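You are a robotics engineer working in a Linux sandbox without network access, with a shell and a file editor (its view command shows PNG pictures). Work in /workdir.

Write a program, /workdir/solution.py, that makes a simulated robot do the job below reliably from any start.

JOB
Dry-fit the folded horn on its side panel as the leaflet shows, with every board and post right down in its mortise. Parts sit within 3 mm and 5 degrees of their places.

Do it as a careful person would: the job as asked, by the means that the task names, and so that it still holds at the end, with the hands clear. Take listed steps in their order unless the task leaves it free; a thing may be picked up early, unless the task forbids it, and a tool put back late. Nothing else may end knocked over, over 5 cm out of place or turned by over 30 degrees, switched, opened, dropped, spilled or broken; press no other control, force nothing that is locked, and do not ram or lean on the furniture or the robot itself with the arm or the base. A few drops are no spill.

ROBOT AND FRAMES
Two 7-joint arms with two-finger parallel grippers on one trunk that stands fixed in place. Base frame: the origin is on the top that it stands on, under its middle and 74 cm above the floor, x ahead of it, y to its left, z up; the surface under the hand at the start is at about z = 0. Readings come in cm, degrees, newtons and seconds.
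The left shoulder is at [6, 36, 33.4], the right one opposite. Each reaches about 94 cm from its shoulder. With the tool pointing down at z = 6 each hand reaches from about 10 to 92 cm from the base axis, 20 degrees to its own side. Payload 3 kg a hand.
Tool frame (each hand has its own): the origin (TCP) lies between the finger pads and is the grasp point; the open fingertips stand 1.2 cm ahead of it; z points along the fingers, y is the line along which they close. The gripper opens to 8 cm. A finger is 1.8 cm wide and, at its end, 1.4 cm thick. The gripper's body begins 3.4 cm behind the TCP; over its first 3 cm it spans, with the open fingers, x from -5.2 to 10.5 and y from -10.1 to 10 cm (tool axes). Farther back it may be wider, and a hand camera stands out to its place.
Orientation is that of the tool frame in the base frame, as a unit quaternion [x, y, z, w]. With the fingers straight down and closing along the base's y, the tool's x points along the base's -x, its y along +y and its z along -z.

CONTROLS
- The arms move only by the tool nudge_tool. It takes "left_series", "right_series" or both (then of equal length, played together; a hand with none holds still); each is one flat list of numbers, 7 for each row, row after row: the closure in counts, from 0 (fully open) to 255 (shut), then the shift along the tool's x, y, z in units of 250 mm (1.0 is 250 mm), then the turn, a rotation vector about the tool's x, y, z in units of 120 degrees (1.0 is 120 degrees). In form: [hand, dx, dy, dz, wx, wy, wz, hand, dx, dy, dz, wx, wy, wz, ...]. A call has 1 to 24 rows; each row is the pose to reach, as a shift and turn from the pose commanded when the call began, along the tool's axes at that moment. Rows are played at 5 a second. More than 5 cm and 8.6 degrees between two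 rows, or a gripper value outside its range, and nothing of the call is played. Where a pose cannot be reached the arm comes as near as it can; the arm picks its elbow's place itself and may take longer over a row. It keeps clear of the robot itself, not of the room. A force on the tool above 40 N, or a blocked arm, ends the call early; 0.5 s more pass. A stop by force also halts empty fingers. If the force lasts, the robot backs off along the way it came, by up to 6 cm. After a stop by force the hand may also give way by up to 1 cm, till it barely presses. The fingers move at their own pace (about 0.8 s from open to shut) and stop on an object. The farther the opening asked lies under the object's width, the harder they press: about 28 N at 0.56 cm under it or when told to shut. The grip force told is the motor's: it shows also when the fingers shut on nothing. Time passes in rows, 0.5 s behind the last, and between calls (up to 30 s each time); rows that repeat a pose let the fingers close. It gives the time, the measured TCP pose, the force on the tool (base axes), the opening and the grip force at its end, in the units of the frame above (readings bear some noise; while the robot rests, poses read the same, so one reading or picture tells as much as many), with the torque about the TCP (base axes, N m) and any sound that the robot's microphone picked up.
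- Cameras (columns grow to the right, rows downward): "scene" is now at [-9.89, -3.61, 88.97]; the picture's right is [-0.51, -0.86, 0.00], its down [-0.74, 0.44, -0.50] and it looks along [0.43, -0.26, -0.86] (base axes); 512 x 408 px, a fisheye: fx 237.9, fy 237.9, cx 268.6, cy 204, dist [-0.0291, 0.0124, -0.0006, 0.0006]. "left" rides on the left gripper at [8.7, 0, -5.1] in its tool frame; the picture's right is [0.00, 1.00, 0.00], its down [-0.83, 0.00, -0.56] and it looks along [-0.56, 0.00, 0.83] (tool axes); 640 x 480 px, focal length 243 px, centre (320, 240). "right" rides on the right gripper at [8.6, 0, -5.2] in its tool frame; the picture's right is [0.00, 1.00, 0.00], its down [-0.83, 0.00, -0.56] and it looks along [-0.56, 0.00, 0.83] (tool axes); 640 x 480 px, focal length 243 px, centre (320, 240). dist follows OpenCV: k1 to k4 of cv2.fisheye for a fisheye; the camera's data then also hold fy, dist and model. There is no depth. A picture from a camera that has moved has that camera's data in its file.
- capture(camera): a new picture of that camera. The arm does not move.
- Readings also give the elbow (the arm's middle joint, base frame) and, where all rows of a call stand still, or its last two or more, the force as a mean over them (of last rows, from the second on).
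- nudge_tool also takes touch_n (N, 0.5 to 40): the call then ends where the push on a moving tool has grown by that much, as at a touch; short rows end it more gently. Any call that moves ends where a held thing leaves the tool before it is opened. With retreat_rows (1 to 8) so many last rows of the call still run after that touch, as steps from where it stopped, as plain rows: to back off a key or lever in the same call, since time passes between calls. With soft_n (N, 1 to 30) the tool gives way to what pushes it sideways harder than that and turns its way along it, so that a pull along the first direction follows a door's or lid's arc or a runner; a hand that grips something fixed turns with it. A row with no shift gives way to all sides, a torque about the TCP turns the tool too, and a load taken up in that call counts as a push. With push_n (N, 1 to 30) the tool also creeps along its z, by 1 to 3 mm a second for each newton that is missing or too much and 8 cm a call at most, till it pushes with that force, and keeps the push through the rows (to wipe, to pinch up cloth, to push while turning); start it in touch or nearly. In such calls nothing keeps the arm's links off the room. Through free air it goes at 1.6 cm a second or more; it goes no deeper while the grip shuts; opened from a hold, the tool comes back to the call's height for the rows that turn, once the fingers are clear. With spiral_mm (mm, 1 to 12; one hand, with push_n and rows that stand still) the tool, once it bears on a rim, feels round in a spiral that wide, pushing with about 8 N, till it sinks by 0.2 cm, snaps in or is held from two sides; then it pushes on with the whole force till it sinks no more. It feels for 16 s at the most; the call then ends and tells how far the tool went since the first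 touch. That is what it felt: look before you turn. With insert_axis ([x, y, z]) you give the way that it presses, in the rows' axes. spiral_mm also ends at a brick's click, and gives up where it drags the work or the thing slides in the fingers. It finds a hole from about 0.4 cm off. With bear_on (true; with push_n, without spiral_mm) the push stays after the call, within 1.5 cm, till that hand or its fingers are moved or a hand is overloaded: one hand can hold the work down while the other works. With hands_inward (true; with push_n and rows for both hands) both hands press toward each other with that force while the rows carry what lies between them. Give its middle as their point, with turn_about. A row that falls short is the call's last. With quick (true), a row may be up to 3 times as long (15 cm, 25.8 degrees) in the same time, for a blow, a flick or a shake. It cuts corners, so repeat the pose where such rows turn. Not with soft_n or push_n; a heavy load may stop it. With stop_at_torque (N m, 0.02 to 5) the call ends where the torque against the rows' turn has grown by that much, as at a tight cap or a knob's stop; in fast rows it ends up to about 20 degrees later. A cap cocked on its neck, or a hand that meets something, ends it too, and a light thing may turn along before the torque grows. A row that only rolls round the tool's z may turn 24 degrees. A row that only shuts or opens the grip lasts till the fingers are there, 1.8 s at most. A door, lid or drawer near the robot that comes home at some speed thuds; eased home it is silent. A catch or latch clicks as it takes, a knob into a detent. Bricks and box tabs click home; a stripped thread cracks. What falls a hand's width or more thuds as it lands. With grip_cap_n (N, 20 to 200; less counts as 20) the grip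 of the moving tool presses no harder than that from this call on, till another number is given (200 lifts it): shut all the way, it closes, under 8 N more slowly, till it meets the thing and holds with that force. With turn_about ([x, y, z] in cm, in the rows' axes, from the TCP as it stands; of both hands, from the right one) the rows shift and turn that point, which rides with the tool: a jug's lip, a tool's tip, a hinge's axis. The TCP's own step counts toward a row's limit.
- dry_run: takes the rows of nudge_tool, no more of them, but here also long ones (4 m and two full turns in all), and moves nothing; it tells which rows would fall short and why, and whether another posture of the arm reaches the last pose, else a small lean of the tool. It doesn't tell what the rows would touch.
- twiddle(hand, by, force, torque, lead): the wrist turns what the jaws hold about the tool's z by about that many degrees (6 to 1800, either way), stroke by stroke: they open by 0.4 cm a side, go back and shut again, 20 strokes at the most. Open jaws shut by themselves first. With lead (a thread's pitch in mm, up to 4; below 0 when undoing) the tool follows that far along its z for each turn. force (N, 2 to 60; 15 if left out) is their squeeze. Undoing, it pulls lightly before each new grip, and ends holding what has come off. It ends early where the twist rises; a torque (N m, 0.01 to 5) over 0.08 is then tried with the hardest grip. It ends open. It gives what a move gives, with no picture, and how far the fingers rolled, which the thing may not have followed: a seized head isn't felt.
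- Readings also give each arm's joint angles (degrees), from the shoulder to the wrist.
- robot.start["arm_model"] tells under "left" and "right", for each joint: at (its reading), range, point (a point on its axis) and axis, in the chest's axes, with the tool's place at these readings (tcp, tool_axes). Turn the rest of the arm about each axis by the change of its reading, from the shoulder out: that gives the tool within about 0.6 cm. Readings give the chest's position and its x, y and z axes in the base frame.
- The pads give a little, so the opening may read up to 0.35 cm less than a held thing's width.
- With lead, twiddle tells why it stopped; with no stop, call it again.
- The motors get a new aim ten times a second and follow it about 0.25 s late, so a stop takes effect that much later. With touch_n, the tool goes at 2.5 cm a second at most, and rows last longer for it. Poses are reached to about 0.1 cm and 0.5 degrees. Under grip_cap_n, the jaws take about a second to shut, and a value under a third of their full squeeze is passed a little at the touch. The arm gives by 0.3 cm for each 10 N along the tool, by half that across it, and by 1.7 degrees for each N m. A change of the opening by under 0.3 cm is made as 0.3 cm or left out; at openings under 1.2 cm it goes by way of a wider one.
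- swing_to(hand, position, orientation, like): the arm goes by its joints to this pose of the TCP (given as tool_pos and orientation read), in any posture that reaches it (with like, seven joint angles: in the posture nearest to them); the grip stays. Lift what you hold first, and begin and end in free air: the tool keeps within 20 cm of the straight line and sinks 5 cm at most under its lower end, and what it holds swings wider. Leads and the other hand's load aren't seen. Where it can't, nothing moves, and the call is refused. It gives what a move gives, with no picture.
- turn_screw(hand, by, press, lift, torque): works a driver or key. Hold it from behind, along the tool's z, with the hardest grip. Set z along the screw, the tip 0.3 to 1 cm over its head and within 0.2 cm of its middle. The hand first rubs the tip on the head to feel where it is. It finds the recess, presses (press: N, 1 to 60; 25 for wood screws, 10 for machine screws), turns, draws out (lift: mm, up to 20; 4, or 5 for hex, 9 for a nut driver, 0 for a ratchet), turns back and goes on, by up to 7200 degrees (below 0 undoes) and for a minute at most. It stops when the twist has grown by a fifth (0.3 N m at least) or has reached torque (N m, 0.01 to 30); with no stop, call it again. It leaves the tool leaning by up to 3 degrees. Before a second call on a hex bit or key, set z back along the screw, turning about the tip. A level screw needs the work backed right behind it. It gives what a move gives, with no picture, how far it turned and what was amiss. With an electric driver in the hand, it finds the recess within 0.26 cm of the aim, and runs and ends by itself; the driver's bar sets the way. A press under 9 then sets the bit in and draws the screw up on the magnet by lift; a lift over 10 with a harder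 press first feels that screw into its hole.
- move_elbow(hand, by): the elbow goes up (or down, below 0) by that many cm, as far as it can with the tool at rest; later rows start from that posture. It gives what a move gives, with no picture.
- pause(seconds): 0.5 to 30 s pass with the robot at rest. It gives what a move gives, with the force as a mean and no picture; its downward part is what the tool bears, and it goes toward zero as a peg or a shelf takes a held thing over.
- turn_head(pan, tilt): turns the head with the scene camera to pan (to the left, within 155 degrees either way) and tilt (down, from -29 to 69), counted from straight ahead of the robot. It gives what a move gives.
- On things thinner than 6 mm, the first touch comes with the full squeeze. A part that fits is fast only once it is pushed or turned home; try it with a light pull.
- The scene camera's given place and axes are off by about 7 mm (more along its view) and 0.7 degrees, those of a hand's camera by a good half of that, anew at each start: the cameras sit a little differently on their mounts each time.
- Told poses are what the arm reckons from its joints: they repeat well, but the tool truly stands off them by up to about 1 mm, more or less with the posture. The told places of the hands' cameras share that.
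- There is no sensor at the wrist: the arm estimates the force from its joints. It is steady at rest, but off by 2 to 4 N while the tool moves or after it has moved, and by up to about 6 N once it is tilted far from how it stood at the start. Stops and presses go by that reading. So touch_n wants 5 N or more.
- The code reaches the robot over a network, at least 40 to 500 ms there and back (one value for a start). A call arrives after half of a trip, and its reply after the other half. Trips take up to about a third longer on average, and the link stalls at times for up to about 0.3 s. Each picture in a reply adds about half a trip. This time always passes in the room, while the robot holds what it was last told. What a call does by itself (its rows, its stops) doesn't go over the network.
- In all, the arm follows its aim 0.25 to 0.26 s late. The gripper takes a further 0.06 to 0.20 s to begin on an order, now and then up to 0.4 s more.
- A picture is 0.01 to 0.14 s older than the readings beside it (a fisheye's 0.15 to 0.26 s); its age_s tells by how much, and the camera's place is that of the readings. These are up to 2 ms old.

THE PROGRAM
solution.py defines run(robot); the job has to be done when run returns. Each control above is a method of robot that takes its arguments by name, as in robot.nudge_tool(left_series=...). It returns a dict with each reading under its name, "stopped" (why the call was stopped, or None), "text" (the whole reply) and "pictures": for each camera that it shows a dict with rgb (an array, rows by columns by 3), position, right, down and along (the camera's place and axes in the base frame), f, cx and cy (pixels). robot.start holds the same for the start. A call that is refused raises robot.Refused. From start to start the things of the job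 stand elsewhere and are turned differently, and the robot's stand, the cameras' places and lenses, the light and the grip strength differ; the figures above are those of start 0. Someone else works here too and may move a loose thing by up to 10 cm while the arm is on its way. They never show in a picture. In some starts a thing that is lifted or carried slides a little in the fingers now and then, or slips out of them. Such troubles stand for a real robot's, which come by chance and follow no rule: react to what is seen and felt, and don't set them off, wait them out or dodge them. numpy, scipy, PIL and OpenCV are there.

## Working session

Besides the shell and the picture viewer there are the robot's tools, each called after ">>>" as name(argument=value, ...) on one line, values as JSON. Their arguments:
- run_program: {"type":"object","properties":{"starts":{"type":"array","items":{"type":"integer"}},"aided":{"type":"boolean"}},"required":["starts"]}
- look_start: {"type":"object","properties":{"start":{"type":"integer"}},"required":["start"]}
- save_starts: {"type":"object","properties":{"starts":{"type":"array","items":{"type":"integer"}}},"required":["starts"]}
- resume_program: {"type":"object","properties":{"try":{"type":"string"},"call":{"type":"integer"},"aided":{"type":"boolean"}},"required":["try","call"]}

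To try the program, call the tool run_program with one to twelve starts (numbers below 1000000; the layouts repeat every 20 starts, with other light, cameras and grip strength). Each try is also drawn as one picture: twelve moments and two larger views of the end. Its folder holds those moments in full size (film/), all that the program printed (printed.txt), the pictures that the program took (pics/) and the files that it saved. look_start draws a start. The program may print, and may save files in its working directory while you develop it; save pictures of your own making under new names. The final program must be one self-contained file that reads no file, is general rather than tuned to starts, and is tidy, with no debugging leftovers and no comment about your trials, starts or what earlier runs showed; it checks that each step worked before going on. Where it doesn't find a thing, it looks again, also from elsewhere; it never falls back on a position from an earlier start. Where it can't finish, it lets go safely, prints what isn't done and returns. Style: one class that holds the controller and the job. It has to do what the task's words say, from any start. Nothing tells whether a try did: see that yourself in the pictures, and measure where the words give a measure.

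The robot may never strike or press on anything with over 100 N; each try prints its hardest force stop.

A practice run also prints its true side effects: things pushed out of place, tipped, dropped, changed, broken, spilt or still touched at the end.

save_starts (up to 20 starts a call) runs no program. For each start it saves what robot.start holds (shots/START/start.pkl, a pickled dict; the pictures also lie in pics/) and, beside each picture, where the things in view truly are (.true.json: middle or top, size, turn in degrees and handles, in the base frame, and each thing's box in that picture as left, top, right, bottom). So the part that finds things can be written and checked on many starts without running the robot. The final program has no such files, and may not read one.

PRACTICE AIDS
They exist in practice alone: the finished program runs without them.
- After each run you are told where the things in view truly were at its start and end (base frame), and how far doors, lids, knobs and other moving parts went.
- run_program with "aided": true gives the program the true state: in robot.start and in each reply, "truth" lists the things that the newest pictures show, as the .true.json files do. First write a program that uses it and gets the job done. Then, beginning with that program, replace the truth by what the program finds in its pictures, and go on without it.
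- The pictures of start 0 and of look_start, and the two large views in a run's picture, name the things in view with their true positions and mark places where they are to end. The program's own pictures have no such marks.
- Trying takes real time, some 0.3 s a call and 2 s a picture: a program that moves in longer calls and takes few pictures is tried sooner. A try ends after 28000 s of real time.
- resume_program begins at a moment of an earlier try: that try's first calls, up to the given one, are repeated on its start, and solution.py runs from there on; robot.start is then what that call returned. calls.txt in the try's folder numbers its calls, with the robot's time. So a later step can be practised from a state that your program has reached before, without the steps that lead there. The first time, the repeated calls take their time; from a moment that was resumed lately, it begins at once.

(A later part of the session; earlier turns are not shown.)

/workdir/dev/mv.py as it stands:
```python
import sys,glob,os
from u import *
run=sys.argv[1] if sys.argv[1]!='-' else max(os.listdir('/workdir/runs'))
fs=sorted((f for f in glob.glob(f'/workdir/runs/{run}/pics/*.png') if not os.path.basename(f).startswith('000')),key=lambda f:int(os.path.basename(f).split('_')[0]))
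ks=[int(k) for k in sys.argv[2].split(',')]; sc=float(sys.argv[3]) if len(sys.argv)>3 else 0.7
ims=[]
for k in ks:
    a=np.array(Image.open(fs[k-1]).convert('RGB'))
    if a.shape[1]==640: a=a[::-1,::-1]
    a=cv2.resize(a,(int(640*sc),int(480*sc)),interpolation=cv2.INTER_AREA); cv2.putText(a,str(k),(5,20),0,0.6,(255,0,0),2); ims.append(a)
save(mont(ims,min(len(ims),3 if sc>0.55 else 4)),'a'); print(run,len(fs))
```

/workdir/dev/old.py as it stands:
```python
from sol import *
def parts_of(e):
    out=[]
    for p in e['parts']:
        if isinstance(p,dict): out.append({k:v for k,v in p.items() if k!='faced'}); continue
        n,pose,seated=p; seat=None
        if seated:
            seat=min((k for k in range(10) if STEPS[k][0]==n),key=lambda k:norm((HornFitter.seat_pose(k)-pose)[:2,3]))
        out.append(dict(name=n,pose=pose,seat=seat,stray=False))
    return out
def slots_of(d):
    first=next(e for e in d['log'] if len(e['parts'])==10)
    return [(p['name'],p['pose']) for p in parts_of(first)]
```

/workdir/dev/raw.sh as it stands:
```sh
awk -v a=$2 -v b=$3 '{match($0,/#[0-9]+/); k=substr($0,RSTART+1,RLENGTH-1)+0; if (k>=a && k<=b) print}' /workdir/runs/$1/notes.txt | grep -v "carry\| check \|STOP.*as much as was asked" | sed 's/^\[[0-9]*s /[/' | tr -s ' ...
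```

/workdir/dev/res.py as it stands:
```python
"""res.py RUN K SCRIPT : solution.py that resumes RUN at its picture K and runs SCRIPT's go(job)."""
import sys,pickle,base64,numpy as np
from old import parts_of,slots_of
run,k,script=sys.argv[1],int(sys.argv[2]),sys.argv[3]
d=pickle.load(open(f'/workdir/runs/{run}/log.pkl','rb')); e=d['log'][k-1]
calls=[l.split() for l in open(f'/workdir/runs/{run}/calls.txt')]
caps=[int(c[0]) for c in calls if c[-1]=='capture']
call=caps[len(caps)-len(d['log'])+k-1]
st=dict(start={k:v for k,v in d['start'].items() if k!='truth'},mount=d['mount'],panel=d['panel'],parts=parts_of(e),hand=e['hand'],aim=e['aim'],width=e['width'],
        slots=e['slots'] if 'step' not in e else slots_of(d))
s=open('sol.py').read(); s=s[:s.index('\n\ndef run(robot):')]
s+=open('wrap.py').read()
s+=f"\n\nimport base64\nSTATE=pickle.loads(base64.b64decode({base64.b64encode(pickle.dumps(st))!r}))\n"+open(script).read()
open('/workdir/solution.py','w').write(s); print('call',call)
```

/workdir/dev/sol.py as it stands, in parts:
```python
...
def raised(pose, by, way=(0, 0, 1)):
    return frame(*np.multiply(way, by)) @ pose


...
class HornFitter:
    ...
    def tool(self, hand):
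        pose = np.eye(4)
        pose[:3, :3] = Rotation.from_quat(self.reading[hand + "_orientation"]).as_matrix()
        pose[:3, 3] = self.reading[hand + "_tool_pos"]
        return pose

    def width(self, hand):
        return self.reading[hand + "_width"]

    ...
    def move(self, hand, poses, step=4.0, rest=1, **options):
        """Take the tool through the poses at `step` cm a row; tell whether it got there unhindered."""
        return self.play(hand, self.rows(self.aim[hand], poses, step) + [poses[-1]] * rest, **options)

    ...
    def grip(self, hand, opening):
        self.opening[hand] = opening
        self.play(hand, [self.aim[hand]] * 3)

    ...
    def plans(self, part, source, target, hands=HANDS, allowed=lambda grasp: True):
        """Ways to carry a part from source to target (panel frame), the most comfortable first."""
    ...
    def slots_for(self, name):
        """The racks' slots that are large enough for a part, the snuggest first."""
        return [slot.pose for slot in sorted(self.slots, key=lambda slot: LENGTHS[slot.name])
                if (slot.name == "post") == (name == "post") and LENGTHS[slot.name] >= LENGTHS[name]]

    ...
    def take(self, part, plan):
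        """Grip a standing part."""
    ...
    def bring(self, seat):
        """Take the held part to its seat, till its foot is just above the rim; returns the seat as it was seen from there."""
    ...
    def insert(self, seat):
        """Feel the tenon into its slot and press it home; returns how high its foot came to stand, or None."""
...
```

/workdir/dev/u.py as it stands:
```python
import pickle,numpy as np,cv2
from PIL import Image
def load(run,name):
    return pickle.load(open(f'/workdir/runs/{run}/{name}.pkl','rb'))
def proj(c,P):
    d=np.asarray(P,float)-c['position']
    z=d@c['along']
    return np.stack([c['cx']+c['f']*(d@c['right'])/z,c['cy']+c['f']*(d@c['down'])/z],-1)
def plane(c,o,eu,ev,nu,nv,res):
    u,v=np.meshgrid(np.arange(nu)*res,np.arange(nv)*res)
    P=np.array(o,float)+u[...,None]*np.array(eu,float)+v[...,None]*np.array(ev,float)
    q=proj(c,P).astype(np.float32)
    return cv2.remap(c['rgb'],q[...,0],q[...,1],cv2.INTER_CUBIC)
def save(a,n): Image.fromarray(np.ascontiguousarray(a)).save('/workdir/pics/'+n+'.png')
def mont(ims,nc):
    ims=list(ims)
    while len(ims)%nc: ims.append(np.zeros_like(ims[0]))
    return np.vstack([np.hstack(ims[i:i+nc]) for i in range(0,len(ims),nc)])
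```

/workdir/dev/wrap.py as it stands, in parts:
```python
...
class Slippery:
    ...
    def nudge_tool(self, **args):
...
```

>>> resume_program(try="022_start54", call=1049, aided=true)

```text
start 54: the program ran to its end; ended at 2002 s after 30 calls; force stops 2, the hardest at 60 N; side effects: none; picture: runs/023_start54/film.png
truly, at the start (base frame, cm): spine board middle [29.0, 26.4, 5.0], turned 0.0 degrees; long divider middle [29.0, 19.2, 5.0], turned 0.0 degrees; medium divider middle [29.0, -33.2, 5.0], turned 0.0 degrees; short divider middle [24.0, -29.6, 5.0], turned 0.0 degrees; deflector board middle [24.0, 15.6, 5.0], turned 0.0 degrees; baffle board middle [29.0, -36.8, 5.0], turned 0.0 degrees; end board middle [29.0, 22.8, 5.0], turned 0.0 degrees; end board middle [29.0, -40.4, 5.0], turned 0.0 degrees; beech brace post middle [36.0, 15.6, 5.0], turned 90.0 degrees; beech brace post middle [36.0, -29.6, 5.0], turned 90.0 degrees; leaflet middle [53.2, -8.8, 13.3], turned -87.0 degrees; ceramic resistor middle [37.5, 41.0, 1.5], turned -90.0 degrees; red capacitor middle [37.6, 49.0, 2.5], turned -90.0 degrees; yellow capacitor middle [31.9, 49.0, 2.2], turned -90.0 degrees; mortised side panel middle [29.0, -7.0, 0.8], turned -90.0 degrees; leaflet middle [53.9, 72.0, 13.3], turned -90.0 degrees
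truly, at the end (base frame, cm): spine board middle [38.9, -6.9, 5.3], turned -90.0 degrees; long divider middle [27.9, -1.0, 5.3], turned 0.0 degrees; medium divider middle [29.1, -33.2, 5.0], turned 0.0 degrees; short divider middle [24.1, -29.6, 5.0], turned 0.0 degrees; deflector board middle [24.0, 15.6, 5.0], turned 180.0 degrees; baffle board middle [29.0, -36.8, 5.0], turned 0.0 degrees; end board middle [29.1, 22.8, 5.0], turned 0.0 degrees; end board middle [29.0, -40.4, 5.0], turned 0.0 degrees; beech brace post middle [36.3, 6.6, 2.4], turned -30.0 degrees; beech brace post middle [36.0, -29.6, 5.0], turned 90.0 degrees; mortised side panel middle [29.0, -7.0, 0.8], turned -90.0 degrees; leaflet middle [53.2, -8.8, 13.3], turned -87.0 degrees
(180, 0, np.float64(-0.5), 0, 2.7) [1.34, 1.34] [   0.13  -26.24   -0.9  -179.96    0.      0.  ] [array([   0.13,  -29.86,   -0.9 , -179.98,    0.  ,    0.  ])]
2 True [  0.63 -26.19   5.08  -0.3    0.46  -0.34] 0.87 [0.3, -1.5, 1.1] [([29.0, -36.8, 5.0], 0)]
3 True [  0.62 -26.17   4.95  -0.3    0.46  -0.34] 1.36 [0.2, -1.2, 0.9] [([29.0, -36.8, 5.0], 0)]
8 True [  0.64 -26.2    9.53  -0.3    0.46  -0.34] 1.36 [1.1, -1.2, -1.4] [([29.0, -36.8, 5.0], 0)]
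3 True [  0.65 -26.2   18.07  -0.3    0.46  -0.34] 1.36 [0.8, -0.9, -2.0] [([29.0, -36.8, 5.0], 0)]
5 True [  0.26 -26.15  18.05   0.45  25.18   0.23] 1.36 [1.5, -1.1, -0.1] [([29.0, -36.8, 5.0], 0)]
```

```bash
cd /workdir/dev; python3 mv.py 022_start54 312,313,314 0.8; sed -n '1060,1085p' ../runs/022_start54/calls.txt | cut -c1-100; ./raw.sh 022_start54 310 313 120
```

```text
022_start54 472
1060 1981.9 s nudge_tool
1061 1982.1 s capture
1062 1984.5 s nudge_tool
1063 1984.7 s capture
1064 1986.3 s nudge_tool
1065 1987.4 s nudge_tool
1066 1990.6 s nudge_tool
1067 1990.8 s capture
1068 1992.2 s nudge_tool
1069 1993.6 s nudge_tool
1070 1995.9 s nudge_tool
1071 1997.2 s nudge_tool
1072 1998.8 s nudge_tool
1073 1999.0 s capture
1074 2004.4 s nudge_tool
1075 2005.3 s nudge_tool
1076 2007.4 s swing_to
1077 2008.7 s nudge_tool
1078 2011.0 s nudge_tool
1079 2014.1 s nudge_tool
1080 2015.7 s swing_to
1081 2015.9 s capture
1082 2017.8 s nudge_tool
1083 2019.5 s nudge_tool
1084 2020.8 s nudge_tool
1085 2022.9 s nudge_tool
[#310] in hand [-0.04 0.14 0.06 0.08 0.36] 0.67
[#310] plan medium divider left (180, 0, (-0.5), 0, 2.7)
[#311] truth [0.06 0.06 0.09] 0
[#311] in hand [ 0. -0.02 -0.01 0.15 0.05] 0.67
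[#311] mortise [ 0.01 0.04 -0.02 -0.07] 0.96
[#312] truth [-0.03 0.06 0.08] 0
[#312] in hand [ 0.01 -0.02 0.01 0.19 -0.14] 0.77
[#313] truth [-0.03 0.07 0.13] 1
[#313] in hand [ 0.03 -0.05 0.09 0.1 -0.76] 0.83
[#313] insert 0 0 [-0.01 -0.07 -0.02 -0.21 -0.22 -0.22] [-0.3, -0.8, 0.9]
```

View /workdir/pics/a.png

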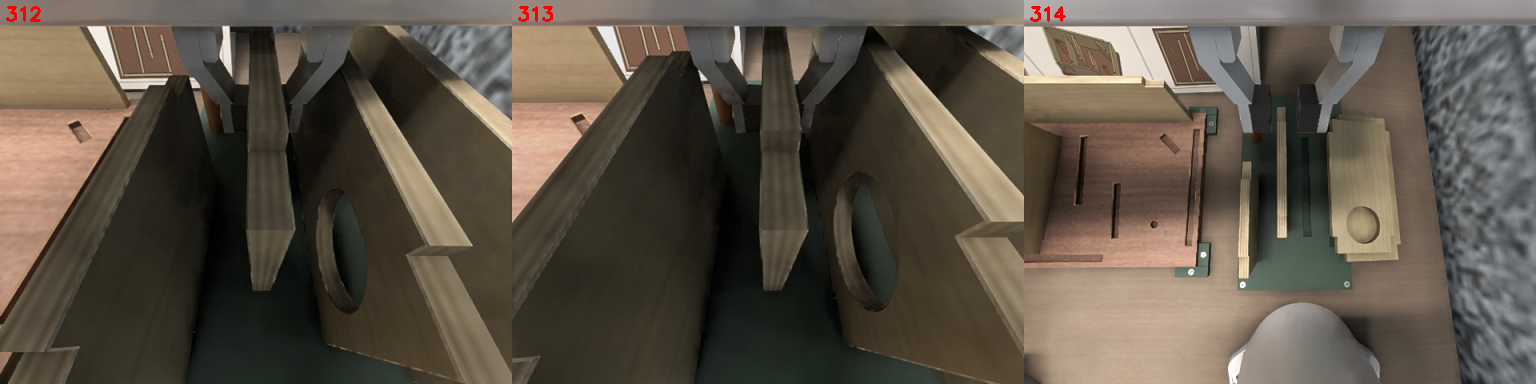

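```bash
cd /workdir/dev; cat > xs.py <<'E'
def go(job):
    part=[p for p in job.parts if p.name=='medium divider'][0]; hand='left'
    plan=next(plan for slot in job.slots_for(part.name) for plan in job.plans(part,part.pose,slot,['left']))
    job.take(part,plan); job.insert(job.bring(plan.seat))
    job.move(hand,[job.tool(hand)]); base=job.aim[hand]
    def see():
        r=job.robot.capture(camera=hand)
        return [(t['name'][:3],t['centre'][1:],t['tilt']) for t in r['truth'] if t['name'][:3] in ('baf','sho')]
    for o in (1.34,1.6,1.8,2.0,2.2,2.4,2.7,3.0):
        job.grip(hand,o); a=see(); w=job.width(hand)
        job.move(hand,[raised(base,4.5)],step=0.6,rest=0); b=see()
        print(o,w,a,b)
        if any(t[2]>10 for t in b): break
        job.grip(hand,1.34); job.move(hand,[base],step=0.5); job.grip(hand,0.0)
E
python3 res.py 022_start54 308 xs.py
```

```text
call 1049
```

>>> resume_program(try="022_start54", call=1049, aided=true)

```text
start 54: the program ran to its end; ended at 2065 s after 71 calls; force stops 0; side effects: none; picture: runs/024_start54/film.png
truly, at the start (base frame, cm): spine board middle [29.0, 26.4, 5.0], turned 0.0 degrees; long divider middle [29.0, 19.2, 5.0], turned 0.0 degrees; medium divider middle [29.0, -33.2, 5.0], turned 0.0 degrees; short divider middle [24.0, -29.6, 5.0], turned 0.0 degrees; deflector board middle [24.0, 15.6, 5.0], turned 0.0 degrees; baffle board middle [29.0, -36.8, 5.0], turned 0.0 degrees; end board middle [29.0, 22.8, 5.0], turned 0.0 degrees; end board middle [29.0, -40.4, 5.0], turned 0.0 degrees; beech brace post middle [36.0, 15.6, 5.0], turned 90.0 degrees; beech brace post middle [36.0, -29.6, 5.0], turned 90.0 degrees; leaflet middle [53.2, -8.8, 13.3], turned -87.0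 degrees; ceramic resistor middle [37.5, 41.0, 1.5], turned -90.0 degrees; red capacitor middle [37.6, 49.0, 2.5], turned -90.0 degrees; yellow capacitor middle [31.9, 49.0, 2.2], turned -90.0 degrees; mortised side panel middle [29.0, -7.0, 0.8], turned -90.0 degrees; leaflet middle [53.9, 72.0, 13.3], turned -90.0 degrees
truly, at the end (base frame, cm): spine board middle [38.9, -6.9, 5.3], turned -90.0 degrees; long divider middle [27.9, -1.0, 5.3], turned 0.0 degrees; medium divider middle [29.1, -33.2, 5.0], turned 0.0 degrees; short divider middle [24.1, -25.2, 1.8], turned 0.0 degrees; deflector board middle [24.0, 15.6, 5.0], turned 180.0 degrees; baffle board middle [28.9, -43.3, 2.4], turned 2.0 degrees; end board middle [29.1, 22.8, 5.0], turned 0.0 degrees; end board middle [29.0, -45.1, 1.2], turned 0.0 degrees; beech brace post middle [36.3, 6.6, 2.4], turned -30.0 degrees; beech brace post middle [36.0, -29.6, 5.0], turned 90.0 degrees; mortised side panel middle [29.0, -7.0, 0.8], turned -90.0 degrees; leaflet middle [53.2, -8.8, 13.3], turned -87.0 degrees
1.34 1.36 [('sho', [-29.6, 5.0], 1), ('baf', [-36.8, 5.0], 0)] [('sho', [-29.6, 5.0], 0), ('baf', [-36.8, 5.0], 0)]
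1.6 1.58 [('sho', [-29.5, 5.0], 2), ('baf', [-36.8, 5.0], 1)] [('sho', [-29.6, 5.0], 0), ('baf', [-36.8, 5.0], 0)]
1.8 1.77 [('sho', [-29.5, 5.0], 2), ('baf', [-36.9, 5.0], 2)] [('sho', [-29.6, 5.0], 0), ('baf', [-36.8, 5.0], 0)]
2.0 1.98 [('sho', [-29.4, 5.0], 3), ('baf', [-37.0, 5.0], 3)] [('sho', [-29.6, 5.0], 0), ('baf', [-36.8, 5.0], 0)]
2.2 2.17 [('sho', [-29.4, 5.0], 4), ('baf', [-37.0, 5.0], 3)] [('sho', [-29.6, 5.0], 0), ('baf', [-36.8, 5.0], 0)]
2.4 2.36 [('sho', [-25.2, 1.8], 88), ('baf', [-42.5, 2.5], 101)] [('sho', [-25.2, 1.8], 88), ('baf', [-43.3, 2.4], 100)]
```

```bash
cd /workdir; cat > solution.py <<'E'
def run(robot):
    s=robot.start
    print(s['text'][:700])
    for i in range(3):
        r=robot.capture(camera='left')
        print([(t['name'][:3],t['centre'][1:],t['tilt']) for t in r['truth'] if t['name'][:3] in ('baf','sho','med')])
        robot.pause(seconds=0.5)
E
```

```text
(no output)
```

>>> resume_program(try="022_start54", call=1069, aided=true)

```text
start 54: the program ran to its end; ended at 1998 s after 6 calls; force stops 0; side effects: horn baffle is still touched; picture: runs/025_start54/film.png
truly, at the start (base frame, cm): spine board middle [29.0, 26.4, 5.0], turned 0.0 degrees; long divider middle [29.0, 19.2, 5.0], turned 0.0 degrees; medium divider middle [29.0, -33.2, 5.0], turned 0.0 degrees; short divider middle [24.0, -29.6, 5.0], turned 0.0 degrees; deflector board middle [24.0, 15.6, 5.0], turned 0.0 degrees; baffle board middle [29.0, -36.8, 5.0], turned 0.0 degrees; end board middle [29.0, 22.8, 5.0], turned 0.0 degrees; end board middle [29.0, -40.4, 5.0], turned 0.0 degrees; beech brace post middle [36.0, 15.6, 5.0], turned 90.0 degrees; beech brace post middle [36.0, -29.6, 5.0], turned 90.0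 degrees; leaflet middle [53.2, -8.8, 13.3], turned -87.0 degrees; ceramic resistor middle [37.5, 41.0, 1.5], turned -90.0 degrees; red capacitor middle [37.6, 49.0, 2.5], turned -90.0 degrees; yellow capacitor middle [31.9, 49.0, 2.2], turned -90.0 degrees; mortised side panel middle [29.0, -7.0, 0.8], turned -90.0 degrees; leaflet middle [53.9, 72.0, 13.3], turned -90.0 degrees
truly, at the end (base frame, cm): spine board middle [38.9, -6.9, 5.3], turned -90.0 degrees; long divider middle [27.9, -1.0, 5.3], turned 0.0 degrees; medium divider middle [29.1, -33.2, 5.0], turned 0.0 degrees; short divider middle [24.1, -29.6, 5.0], turned 0.0 degrees; deflector board middle [24.0, 15.6, 5.0], turned 180.0 degrees; baffle board middle [29.0, -36.9, 5.0], turned 0.0 degrees; end board middle [29.1, 22.8, 5.0], turned 0.0 degrees; end board middle [29.0, -40.4, 5.0], turned 0.0 degrees; beech brace post middle [36.3, 6.6, 2.4], turned -30.0 degrees; beech brace post middle [36.0, -29.6, 5.0], turned 90.0 degrees; mortised side panel middle [29.0, -7.0, 0.8], turned -90.0 degrees; leaflet middle [53.2, -8.8, 13.3], turned -87.0 degrees
t: 1993.9
left_tool_pos: [29.64, -33.33, 6.46]
left_orientation: [0.001, 1.0, 0.0, -0.003]
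left_wrist_force: [0.8, -1.3, 0.6]
left_mean force: [0.73, -1.22, 0.84]
left_moment: [0.11, 0.19, -0.03]
left_width: 1.36
left_grasp_force: 0.1
left_joint angles: [78.7, 53.0, -10.0, 78.3, 11.0, 49.7, 65.3]
left_elbow: [13.31, 6.7, 45.9]
right_tool_pos: [45.98, -35.99, 62.01]
right_orientation: [-0.001, 1.0, 0.002, -0.001]
right_wrist_force: [1.3, -1.9, 0.9]
right_mean force: [1.3, -1.93, 0.95]
right_moment: [0.09, 0.15, 0.08]
right_width: 2.14
right_grasp_force: 0.1
right_joint angles: [0.9, -22.0, -0.7, 98.6, 0.0, 103.5, 0.1]
right_elbow: [1.8, -36.21, 65.79]
left joints allow a turn about the tool's
[('med', [-33.2, 5.0], 0), ('sho', [-29.6, 5.0], 0), ('baf', [-36.9, 5.0], 1)]
[('med', [-33.2, 5.0], 0), ('sho', [-29.6, 5.0], 0), ('baf', [-36.9, 5.0], 1)]
[('med', [-33.2, 5.0], 0), ('sho', [-29.6, 5.0], 0), ('baf', [-36.9, 5.0], 1)]
```

```bash
cd /workdir; cat > solution.py <<'E'
def run(robot):
    def see(r0):
        r=robot.capture(camera='left')
        print(r0['left_tool_pos'],r0['left_wrist_force'],r0['left_width'],[(t['name'][:3],t['centre'][1:],t['tilt']) for t in r['truth'] if t['name'][:3] in ('baf','sho','med')])
    c=round(255*(1-1.34/8))
    rows=[]
    for i in range(1,9): rows+=[c,0,0,-4.5*i/8/25,0,0,0]
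    see(robot.nudge_tool(left_series=rows))
    see(robot.pause(seconds=1))
E
```

```text
(no output)
```

>>> resume_program(try="022_start54", call=1069, aided=true)

```text
start 54: the program ran to its end; ended at 1999 s after 4 calls; force stops 0; side effects: none; picture: runs/026_start54/film.png
truly, at the start (base frame, cm): spine board middle [29.0, 26.4, 5.0], turned 0.0 degrees; long divider middle [29.0, 19.2, 5.0], turned 0.0 degrees; medium divider middle [29.0, -33.2, 5.0], turned 0.0 degrees; short divider middle [24.0, -29.6, 5.0], turned 0.0 degrees; deflector board middle [24.0, 15.6, 5.0], turned 0.0 degrees; baffle board middle [29.0, -36.8, 5.0], turned 0.0 degrees; end board middle [29.0, 22.8, 5.0], turned 0.0 degrees; end board middle [29.0, -40.4, 5.0], turned 0.0 degrees; beech brace post middle [36.0, 15.6, 5.0], turned 90.0 degrees; beech brace post middle [36.0, -29.6, 5.0], turned 90.0 degrees; leaflet middle [53.2, -8.8, 13.3], turned -87.0 degrees; ceramic resistor middle [37.5, 41.0, 1.5], turned -90.0 degrees; red capacitor middle [37.6, 49.0, 2.5], turned -90.0 degrees; yellow capacitor middle [31.9, 49.0, 2.2], turned -90.0 degrees; mortised side panel middle [29.0, -7.0, 0.8], turned -90.0 degrees; leaflet middle [53.9, 72.0, 13.3], turned -90.0 degrees
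truly, at the end (base frame, cm): spine board middle [38.9, -6.9, 5.3], turned -90.0 degrees; long divider middle [27.9, -1.0, 5.3], turned 0.0 degrees; medium divider middle [29.1, -33.2, 5.0], turned 0.0 degrees; short divider middle [24.1, -29.6, 5.0], turned 0.0 degrees; deflector board middle [24.0, 15.6, 5.0], turned 180.0 degrees; baffle board middle [29.0, -36.8, 5.0], turned 0.0 degrees; end board middle [29.1, 22.8, 5.0], turned 0.0 degrees; end board middle [29.0, -40.4, 5.0], turned 0.0 degrees; beech brace post middle [36.3, 6.6, 2.4], turned -30.0 degrees; beech brace post middle [36.0, -29.6, 5.0], turned 90.0 degrees; mortised side panel middle [29.0, -7.0, 0.8], turned -90.0 degrees; leaflet middle [53.2, -8.8, 13.3], turned -87.0 degrees
[29.69, -33.32, 10.49] [1.3, -1.5, -1.8] 1.36 [('med', [-33.2, 5.0], 0), ('sho', [-29.6, 5.0], 0), ('baf', [-36.8, 5.0], 0)]
[29.73, -33.33, 10.53] [1.2, -1.4, -2.1] 1.36 [('med', [-33.2, 5.0], 0), ('sho', [-29.6, 5.0], 0), ('baf', [-36.8, 5.0], 0)]
```

```bash
cd /workdir; cat > solution.py <<'E'
def run(robot):
    s=robot.start
    print(s['text'][:200])
    for i in range(3):
        r=robot.capture(camera='left')
        print([(t['name'][:3],t['centre'][1:],t['tilt']) for t in r['truth'] if t['name'][:3] in ('baf','sho','med')])
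        robot.pause(seconds=0.5)
E
```

```text
(no output)
```

>>> resume_program(try="022_start54", call=1070, aided=true)

```text
start 54: the program ran to its end; ended at 2001 s after 6 calls; force stops 0; side effects: none; picture: runs/027_start54/film.png
truly, at the start (base frame, cm): spine board middle [29.0, 26.4, 5.0], turned 0.0 degrees; long divider middle [29.0, 19.2, 5.0], turned 0.0 degrees; medium divider middle [29.0, -33.2, 5.0], turned 0.0 degrees; short divider middle [24.0, -29.6, 5.0], turned 0.0 degrees; deflector board middle [24.0, 15.6, 5.0], turned 0.0 degrees; baffle board middle [29.0, -36.8, 5.0], turned 0.0 degrees; end board middle [29.0, 22.8, 5.0], turned 0.0 degrees; end board middle [29.0, -40.4, 5.0], turned 0.0 degrees; beech brace post middle [36.0, 15.6, 5.0], turned 90.0 degrees; beech brace post middle [36.0, -29.6, 5.0], turned 90.0 degrees; leaflet middle [53.2, -8.8, 13.3], turned -87.0 degrees; ceramic resistor middle [37.5, 41.0, 1.5], turned -90.0 degrees; red capacitor middle [37.6, 49.0, 2.5], turned -90.0 degrees; yellow capacitor middle [31.9, 49.0, 2.2], turned -90.0 degrees; mortised side panel middle [29.0, -7.0, 0.8], turned -90.0 degrees; leaflet middle [53.9, 72.0, 13.3], turned -90.0 degrees
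truly, at the end (base frame, cm): spine board middle [38.9, -6.9, 5.3], turned -90.0 degrees; long divider middle [27.9, -1.0, 5.3], turned 0.0 degrees; medium divider middle [29.1, -33.2, 5.0], turned 0.0 degrees; short divider middle [24.1, -29.6, 5.0], turned 0.0 degrees; deflector board middle [24.0, 15.6, 5.0], turned 180.0 degrees; baffle board middle [29.0, -36.8, 5.0], turned 0.0 degrees; end board middle [29.1, 22.8, 5.0], turned 0.0 degrees; end board middle [29.0, -40.4, 5.0], turned 0.0 degrees; beech brace post middle [36.3, 6.6, 2.4], turned -30.0 degrees; beech brace post middle [36.0, -29.6, 5.0], turned 90.0 degrees; mortised side panel middle [29.0, -7.0, 0.8], turned -90.0 degrees; leaflet middle [53.2, -8.8, 13.3], turned -87.0 degrees
t: 1996.2
left_tool_pos: [29.63, -33.35, 10.52]
left_orientation: [0.001, 1.0, 0.0, -0.003]
left_wrist_force: [1.1, -1.3, -1.2]
left_moment: [-0.06, 0.25, 0.03]
left_width: 1.36
left_grasp_force: 0.0

[('med', [-33.2, 5.0], 0), ('sho', [-29.6, 5.0], 0), ('baf', [-36.8, 5.0], 0)]
[('med', [-33.2, 5.0], 0), ('sho', [-29.6, 5.0], 0), ('baf', [-36.8, 5.0], 0)]
[('med', [-33.2, 5.0], 0), ('sho', [-29.6, 5.0], 0), ('baf', [-36.8, 5.0], 0)]
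```

```bash
cd /workdir; ls; ls dev; wc -l dev/sol.py; cat dev/build.sh; cat dev/wrap.py
```

```text
dev
pics
runs
shots
solution.py
start0
ba0.py
ba1.npy
ba1.py
build.sh
det.py
ev.sh
exp1.py
exp2.py
exp3.py
exp4.py
exp5.py
flt.py
ik0.py
last.sh
lib0.py
mv.py
n.sh
old.py
plan0.py
raw.sh
res.py
rp.py
sol.py
sol_v1.py
sol_v2.py
sol_v3.py
sol_v4.py
sol_v5a.py
sol_v5b.py
sol_v6.py
stats.py
t_air.py
t_cal.py
t_dbg.py
t_dbg2.py
t_dbg3.py
t_drift.py
t_f3.py
t_face.py
t_find.py
t_find2.py
t_hand.py
t_hand2.py
t_ho.py
t_hover.py
t_panel.py
t_plan.py
t_post.py
t_pv.py
t_surv.py
t_surv0.py
t_sw.py
t_wall.py
u.py
v1.py
wall.py
wrap.py
wrap_aided.py
x1.py
x2.py
xa.py
xl.py
xs.py
1593 dev/sol.py
cd /workdir; python3 - "$1" <<'PY'
import sys
s=open('dev/sol.py').read()
s=s[:s.index('\n\ndef run(robot):')]
open('solution.py','w').write(s+open('dev/wrap.py').read().replace('DROPS = {}','DROPS = '+(sys.argv[1] or '{}')))
PY
python3 -c "import solution; print('built', solution.DROPS)"


import pickle, sys
np.set_printoptions(suppress=True, precision=2, linewidth=200)
DROPS = {}
TRUE = {"spine board": "spine", "deflector board": "deflector", "baffle board": "baffle", "beech brace post": "post"}


class Slippery:
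    """Opens the fingers for a moment after so many rows, as a slip would."""
    def __init__(self, robot):
        self.inner, self.left = robot, None

    def __getattr__(self, name):
        return getattr(self.inner, name)

    def nudge_tool(self, **args):
        key = next(k for k in args if k.endswith("_series"))
        rows = np.reshape(args[key], (-1, 7)).astype(float)
        if self.left is None or self.left >= len(rows):
            self.left = self.left and self.left - len(rows)
            return self.inner.nudge_tool(**args)
        k, self.left = self.left, None
        rows = np.vstack([rows, rows[-1:], rows[-1:]])[:min(24, k + 2)]
        rows[k:, 0] = self.wide
        self.inner.nudge_tool(**{key: [int(v) if i % 7 == 0 else float(v) for i, v in enumerate(rows.ravel())]})
        self.inner.pause(seconds=0.5)
        return dict(self.inner.nudge_tool(**{key: [255, 0, 0, 0, 0, 0, 0] * 4}), stopped="INJECTED DROP")


class Practice(HornFitter):
    def bring(self, seat):
        part = self.load.part
        if DROPS and self.dice.random() < DROPS.get(part.name, DROPS.get("any", 0)) and self.drops < DROPS["most"] and not part.stray:
            self.drops += 1
            self.robot.left, self.robot.wide = int(self.dice.integers(3, 20)), round(255 * (1 - (self.girth(part.name) + 0.5) / 8))
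            self.note("INJECT", part.name, self.robot.left)
        try:
            return super().bring(seat)
        finally:
            if DROPS:
                self.robot.left = None

    def __init__(self, robot):
        self.log, self.count, self.lines, self.worst = [], 0, [], 0
        self.first = {k: v for k, v in robot.start.items() if k != "pictures"}
        self.dice, self.drops = np.random.default_rng(int(robot.start["pictures"]["left"]["rgb"].sum()) if DROPS else 0), 0
        robot = Slippery(robot) if DROPS else robot
        if "STATE" not in globals():
            return super().__init__(robot)
        self.first = STATE["start"]
        fake = dict(position=(0, 0, 0), right=(1, 0, 0), down=(0, 1, 0), along=(0, 0, 1))
        super().__init__(SimpleNamespace(start=dict(STATE["start"], pictures=dict(left=fake, right=fake))))
        self.robot = robot
        self.reading = robot.pause(seconds=0.5)
        self.mount, self.panel = STATE["mount"], STATE["panel"]
        self.parts = [Part(**p) for p in STATE["parts"]]
        self.slots = [SimpleNamespace(name=n, pose=p) for n, p in STATE["slots"]]
        self.aim = {hand: self.tool(hand) for hand in HANDS}
        self.aim[STATE["hand"]] = STATE["aim"]
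        self.opening = {hand: self.width(hand) for hand in HANDS}
        self.parked = {hand: hand != STATE["hand"] for hand in HANDS}

    def note(self, *items):
        line = f"[{self.reading['t']:.0f}s #{self.count}] " + " ".join(str(round(float(i), 2) if isinstance(i, (float, np.floating)) else i) for i in items)
        self.lines.append(line.replace("np.float64", ""))

    def play(self, hand, rows, **options):
        t = self.reading["t"]
        done = super().play(hand, rows, **options)
        if sys._getframe(2).f_code.co_name == "bring" and sys._getframe(1).f_code.co_name == "cruise":
            self.note("carry", len(rows), "rows", self.reading["t"] - t, "s")
        joints = self.reading[hand + "_joint angles"]
        if (hand in self.panel and apply(inv(self.panel[hand]), self.reading[hand + "_elbow"])[1] < -34.5) or "JOINTS" in globals():
            self.note("joints", hand, sys._getframe(2).f_code.co_name, np.array(joints), np.array(self.reading[hand + "_elbow"]))
        if not done:
            self.note("STOP", hand, sys._getframe(2).f_code.co_name, (self.reading["stopped"] or [l for l in self.reading["text"].split("\n") if "reach" in l][0])[:150])
        if "heard" in self.reading["text"]:
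            self.note("SOUND", [l for l in self.reading["text"].split("\n") if "heard" in l])
        return done

    def tuck(self, hand):
        before, aim, t = np.array(self.reading[hand + "_joint angles"]), self.aim[hand], self.reading["t"]
        super().tuck(hand)
        if self.reading["t"] > t and (abs(before[2]) > 40 or abs(self.reading[hand + "_joint angles"][2]) > 15 or self.reading["stopped"]):
            self.note("tuck", hand, before, np.array(self.reading[hand + "_joint angles"]), twist(inv(aim) @ self.aim[hand]), self.reading["t"] - t, self.reading["stopped"])

    def look(self, hand):
        reply = self.robot.capture(camera=hand)
        picture = reply["pictures"][hand]
        truth = reply.get("truth", [])
        self.count += 1
        self.log.append(dict(hand=hand, picture={k: v for k, v in picture.items() if k != "rgb"}, width=self.width(hand), truth=truth,
                             mount=self.mount[hand], panel=self.panel.get(hand), by=sys._getframe(1).f_code.co_name,
                             parts=[dict(vars(p)) for p in self.parts], slots=[(s.name, s.pose) for s in self.slots], aim=self.aim[hand], tool=self.tool(hand),
                             load=self.load and (self.load.part.name, self.load.pose, getattr(self.load, "seen", None))))
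        if self.load and truth and self.load.hand == hand:
            want = self.tool(hand) @ self.load.pose @ frame(z=HEIGHT / 2)
            near = [t for t in truth if TRUE.get(t["name"], t["name"]) == self.load.part.name]
            if near:
                t = min(near, key=lambda t: norm(t["centre"] - want[:3, 3]))
                self.note("   truth", apply(inv(want), t["centre"]), t["tilt"])
        return self.view_of(hand, picture)

    def check_load(self):
        before = self.load.pose
        pitch = super().check_load()
        change = numbers(inv(before) @ self.load.pose)
        if np.abs(change).max() > 0.01:
            self.note("SLID" if abs(change[2]) > 0.4 else "moved", self.load.part.name, change)
        return pitch


def run(robot):
    job = Practice(robot)
    try:
        go(job) if "STATE" in globals() else job.run()
    except Exception:
        import traceback
        print(traceback.format_exc()[-900:])
    finally:
        open("notes.txt", "w").write("\n".join(job.lines))
        for line in [l for l in job.lines if any(k in l for k in ("reach", "blocked", "INJECT "))][:4]:
            print(line[:100])
        pickle.dump(dict(log=job.log, start=job.first, mount=job.mount, panel=job.panel,
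                         parts=[dict(vars(p)) for p in job.parts]), open("log.pkl", "wb"))
```

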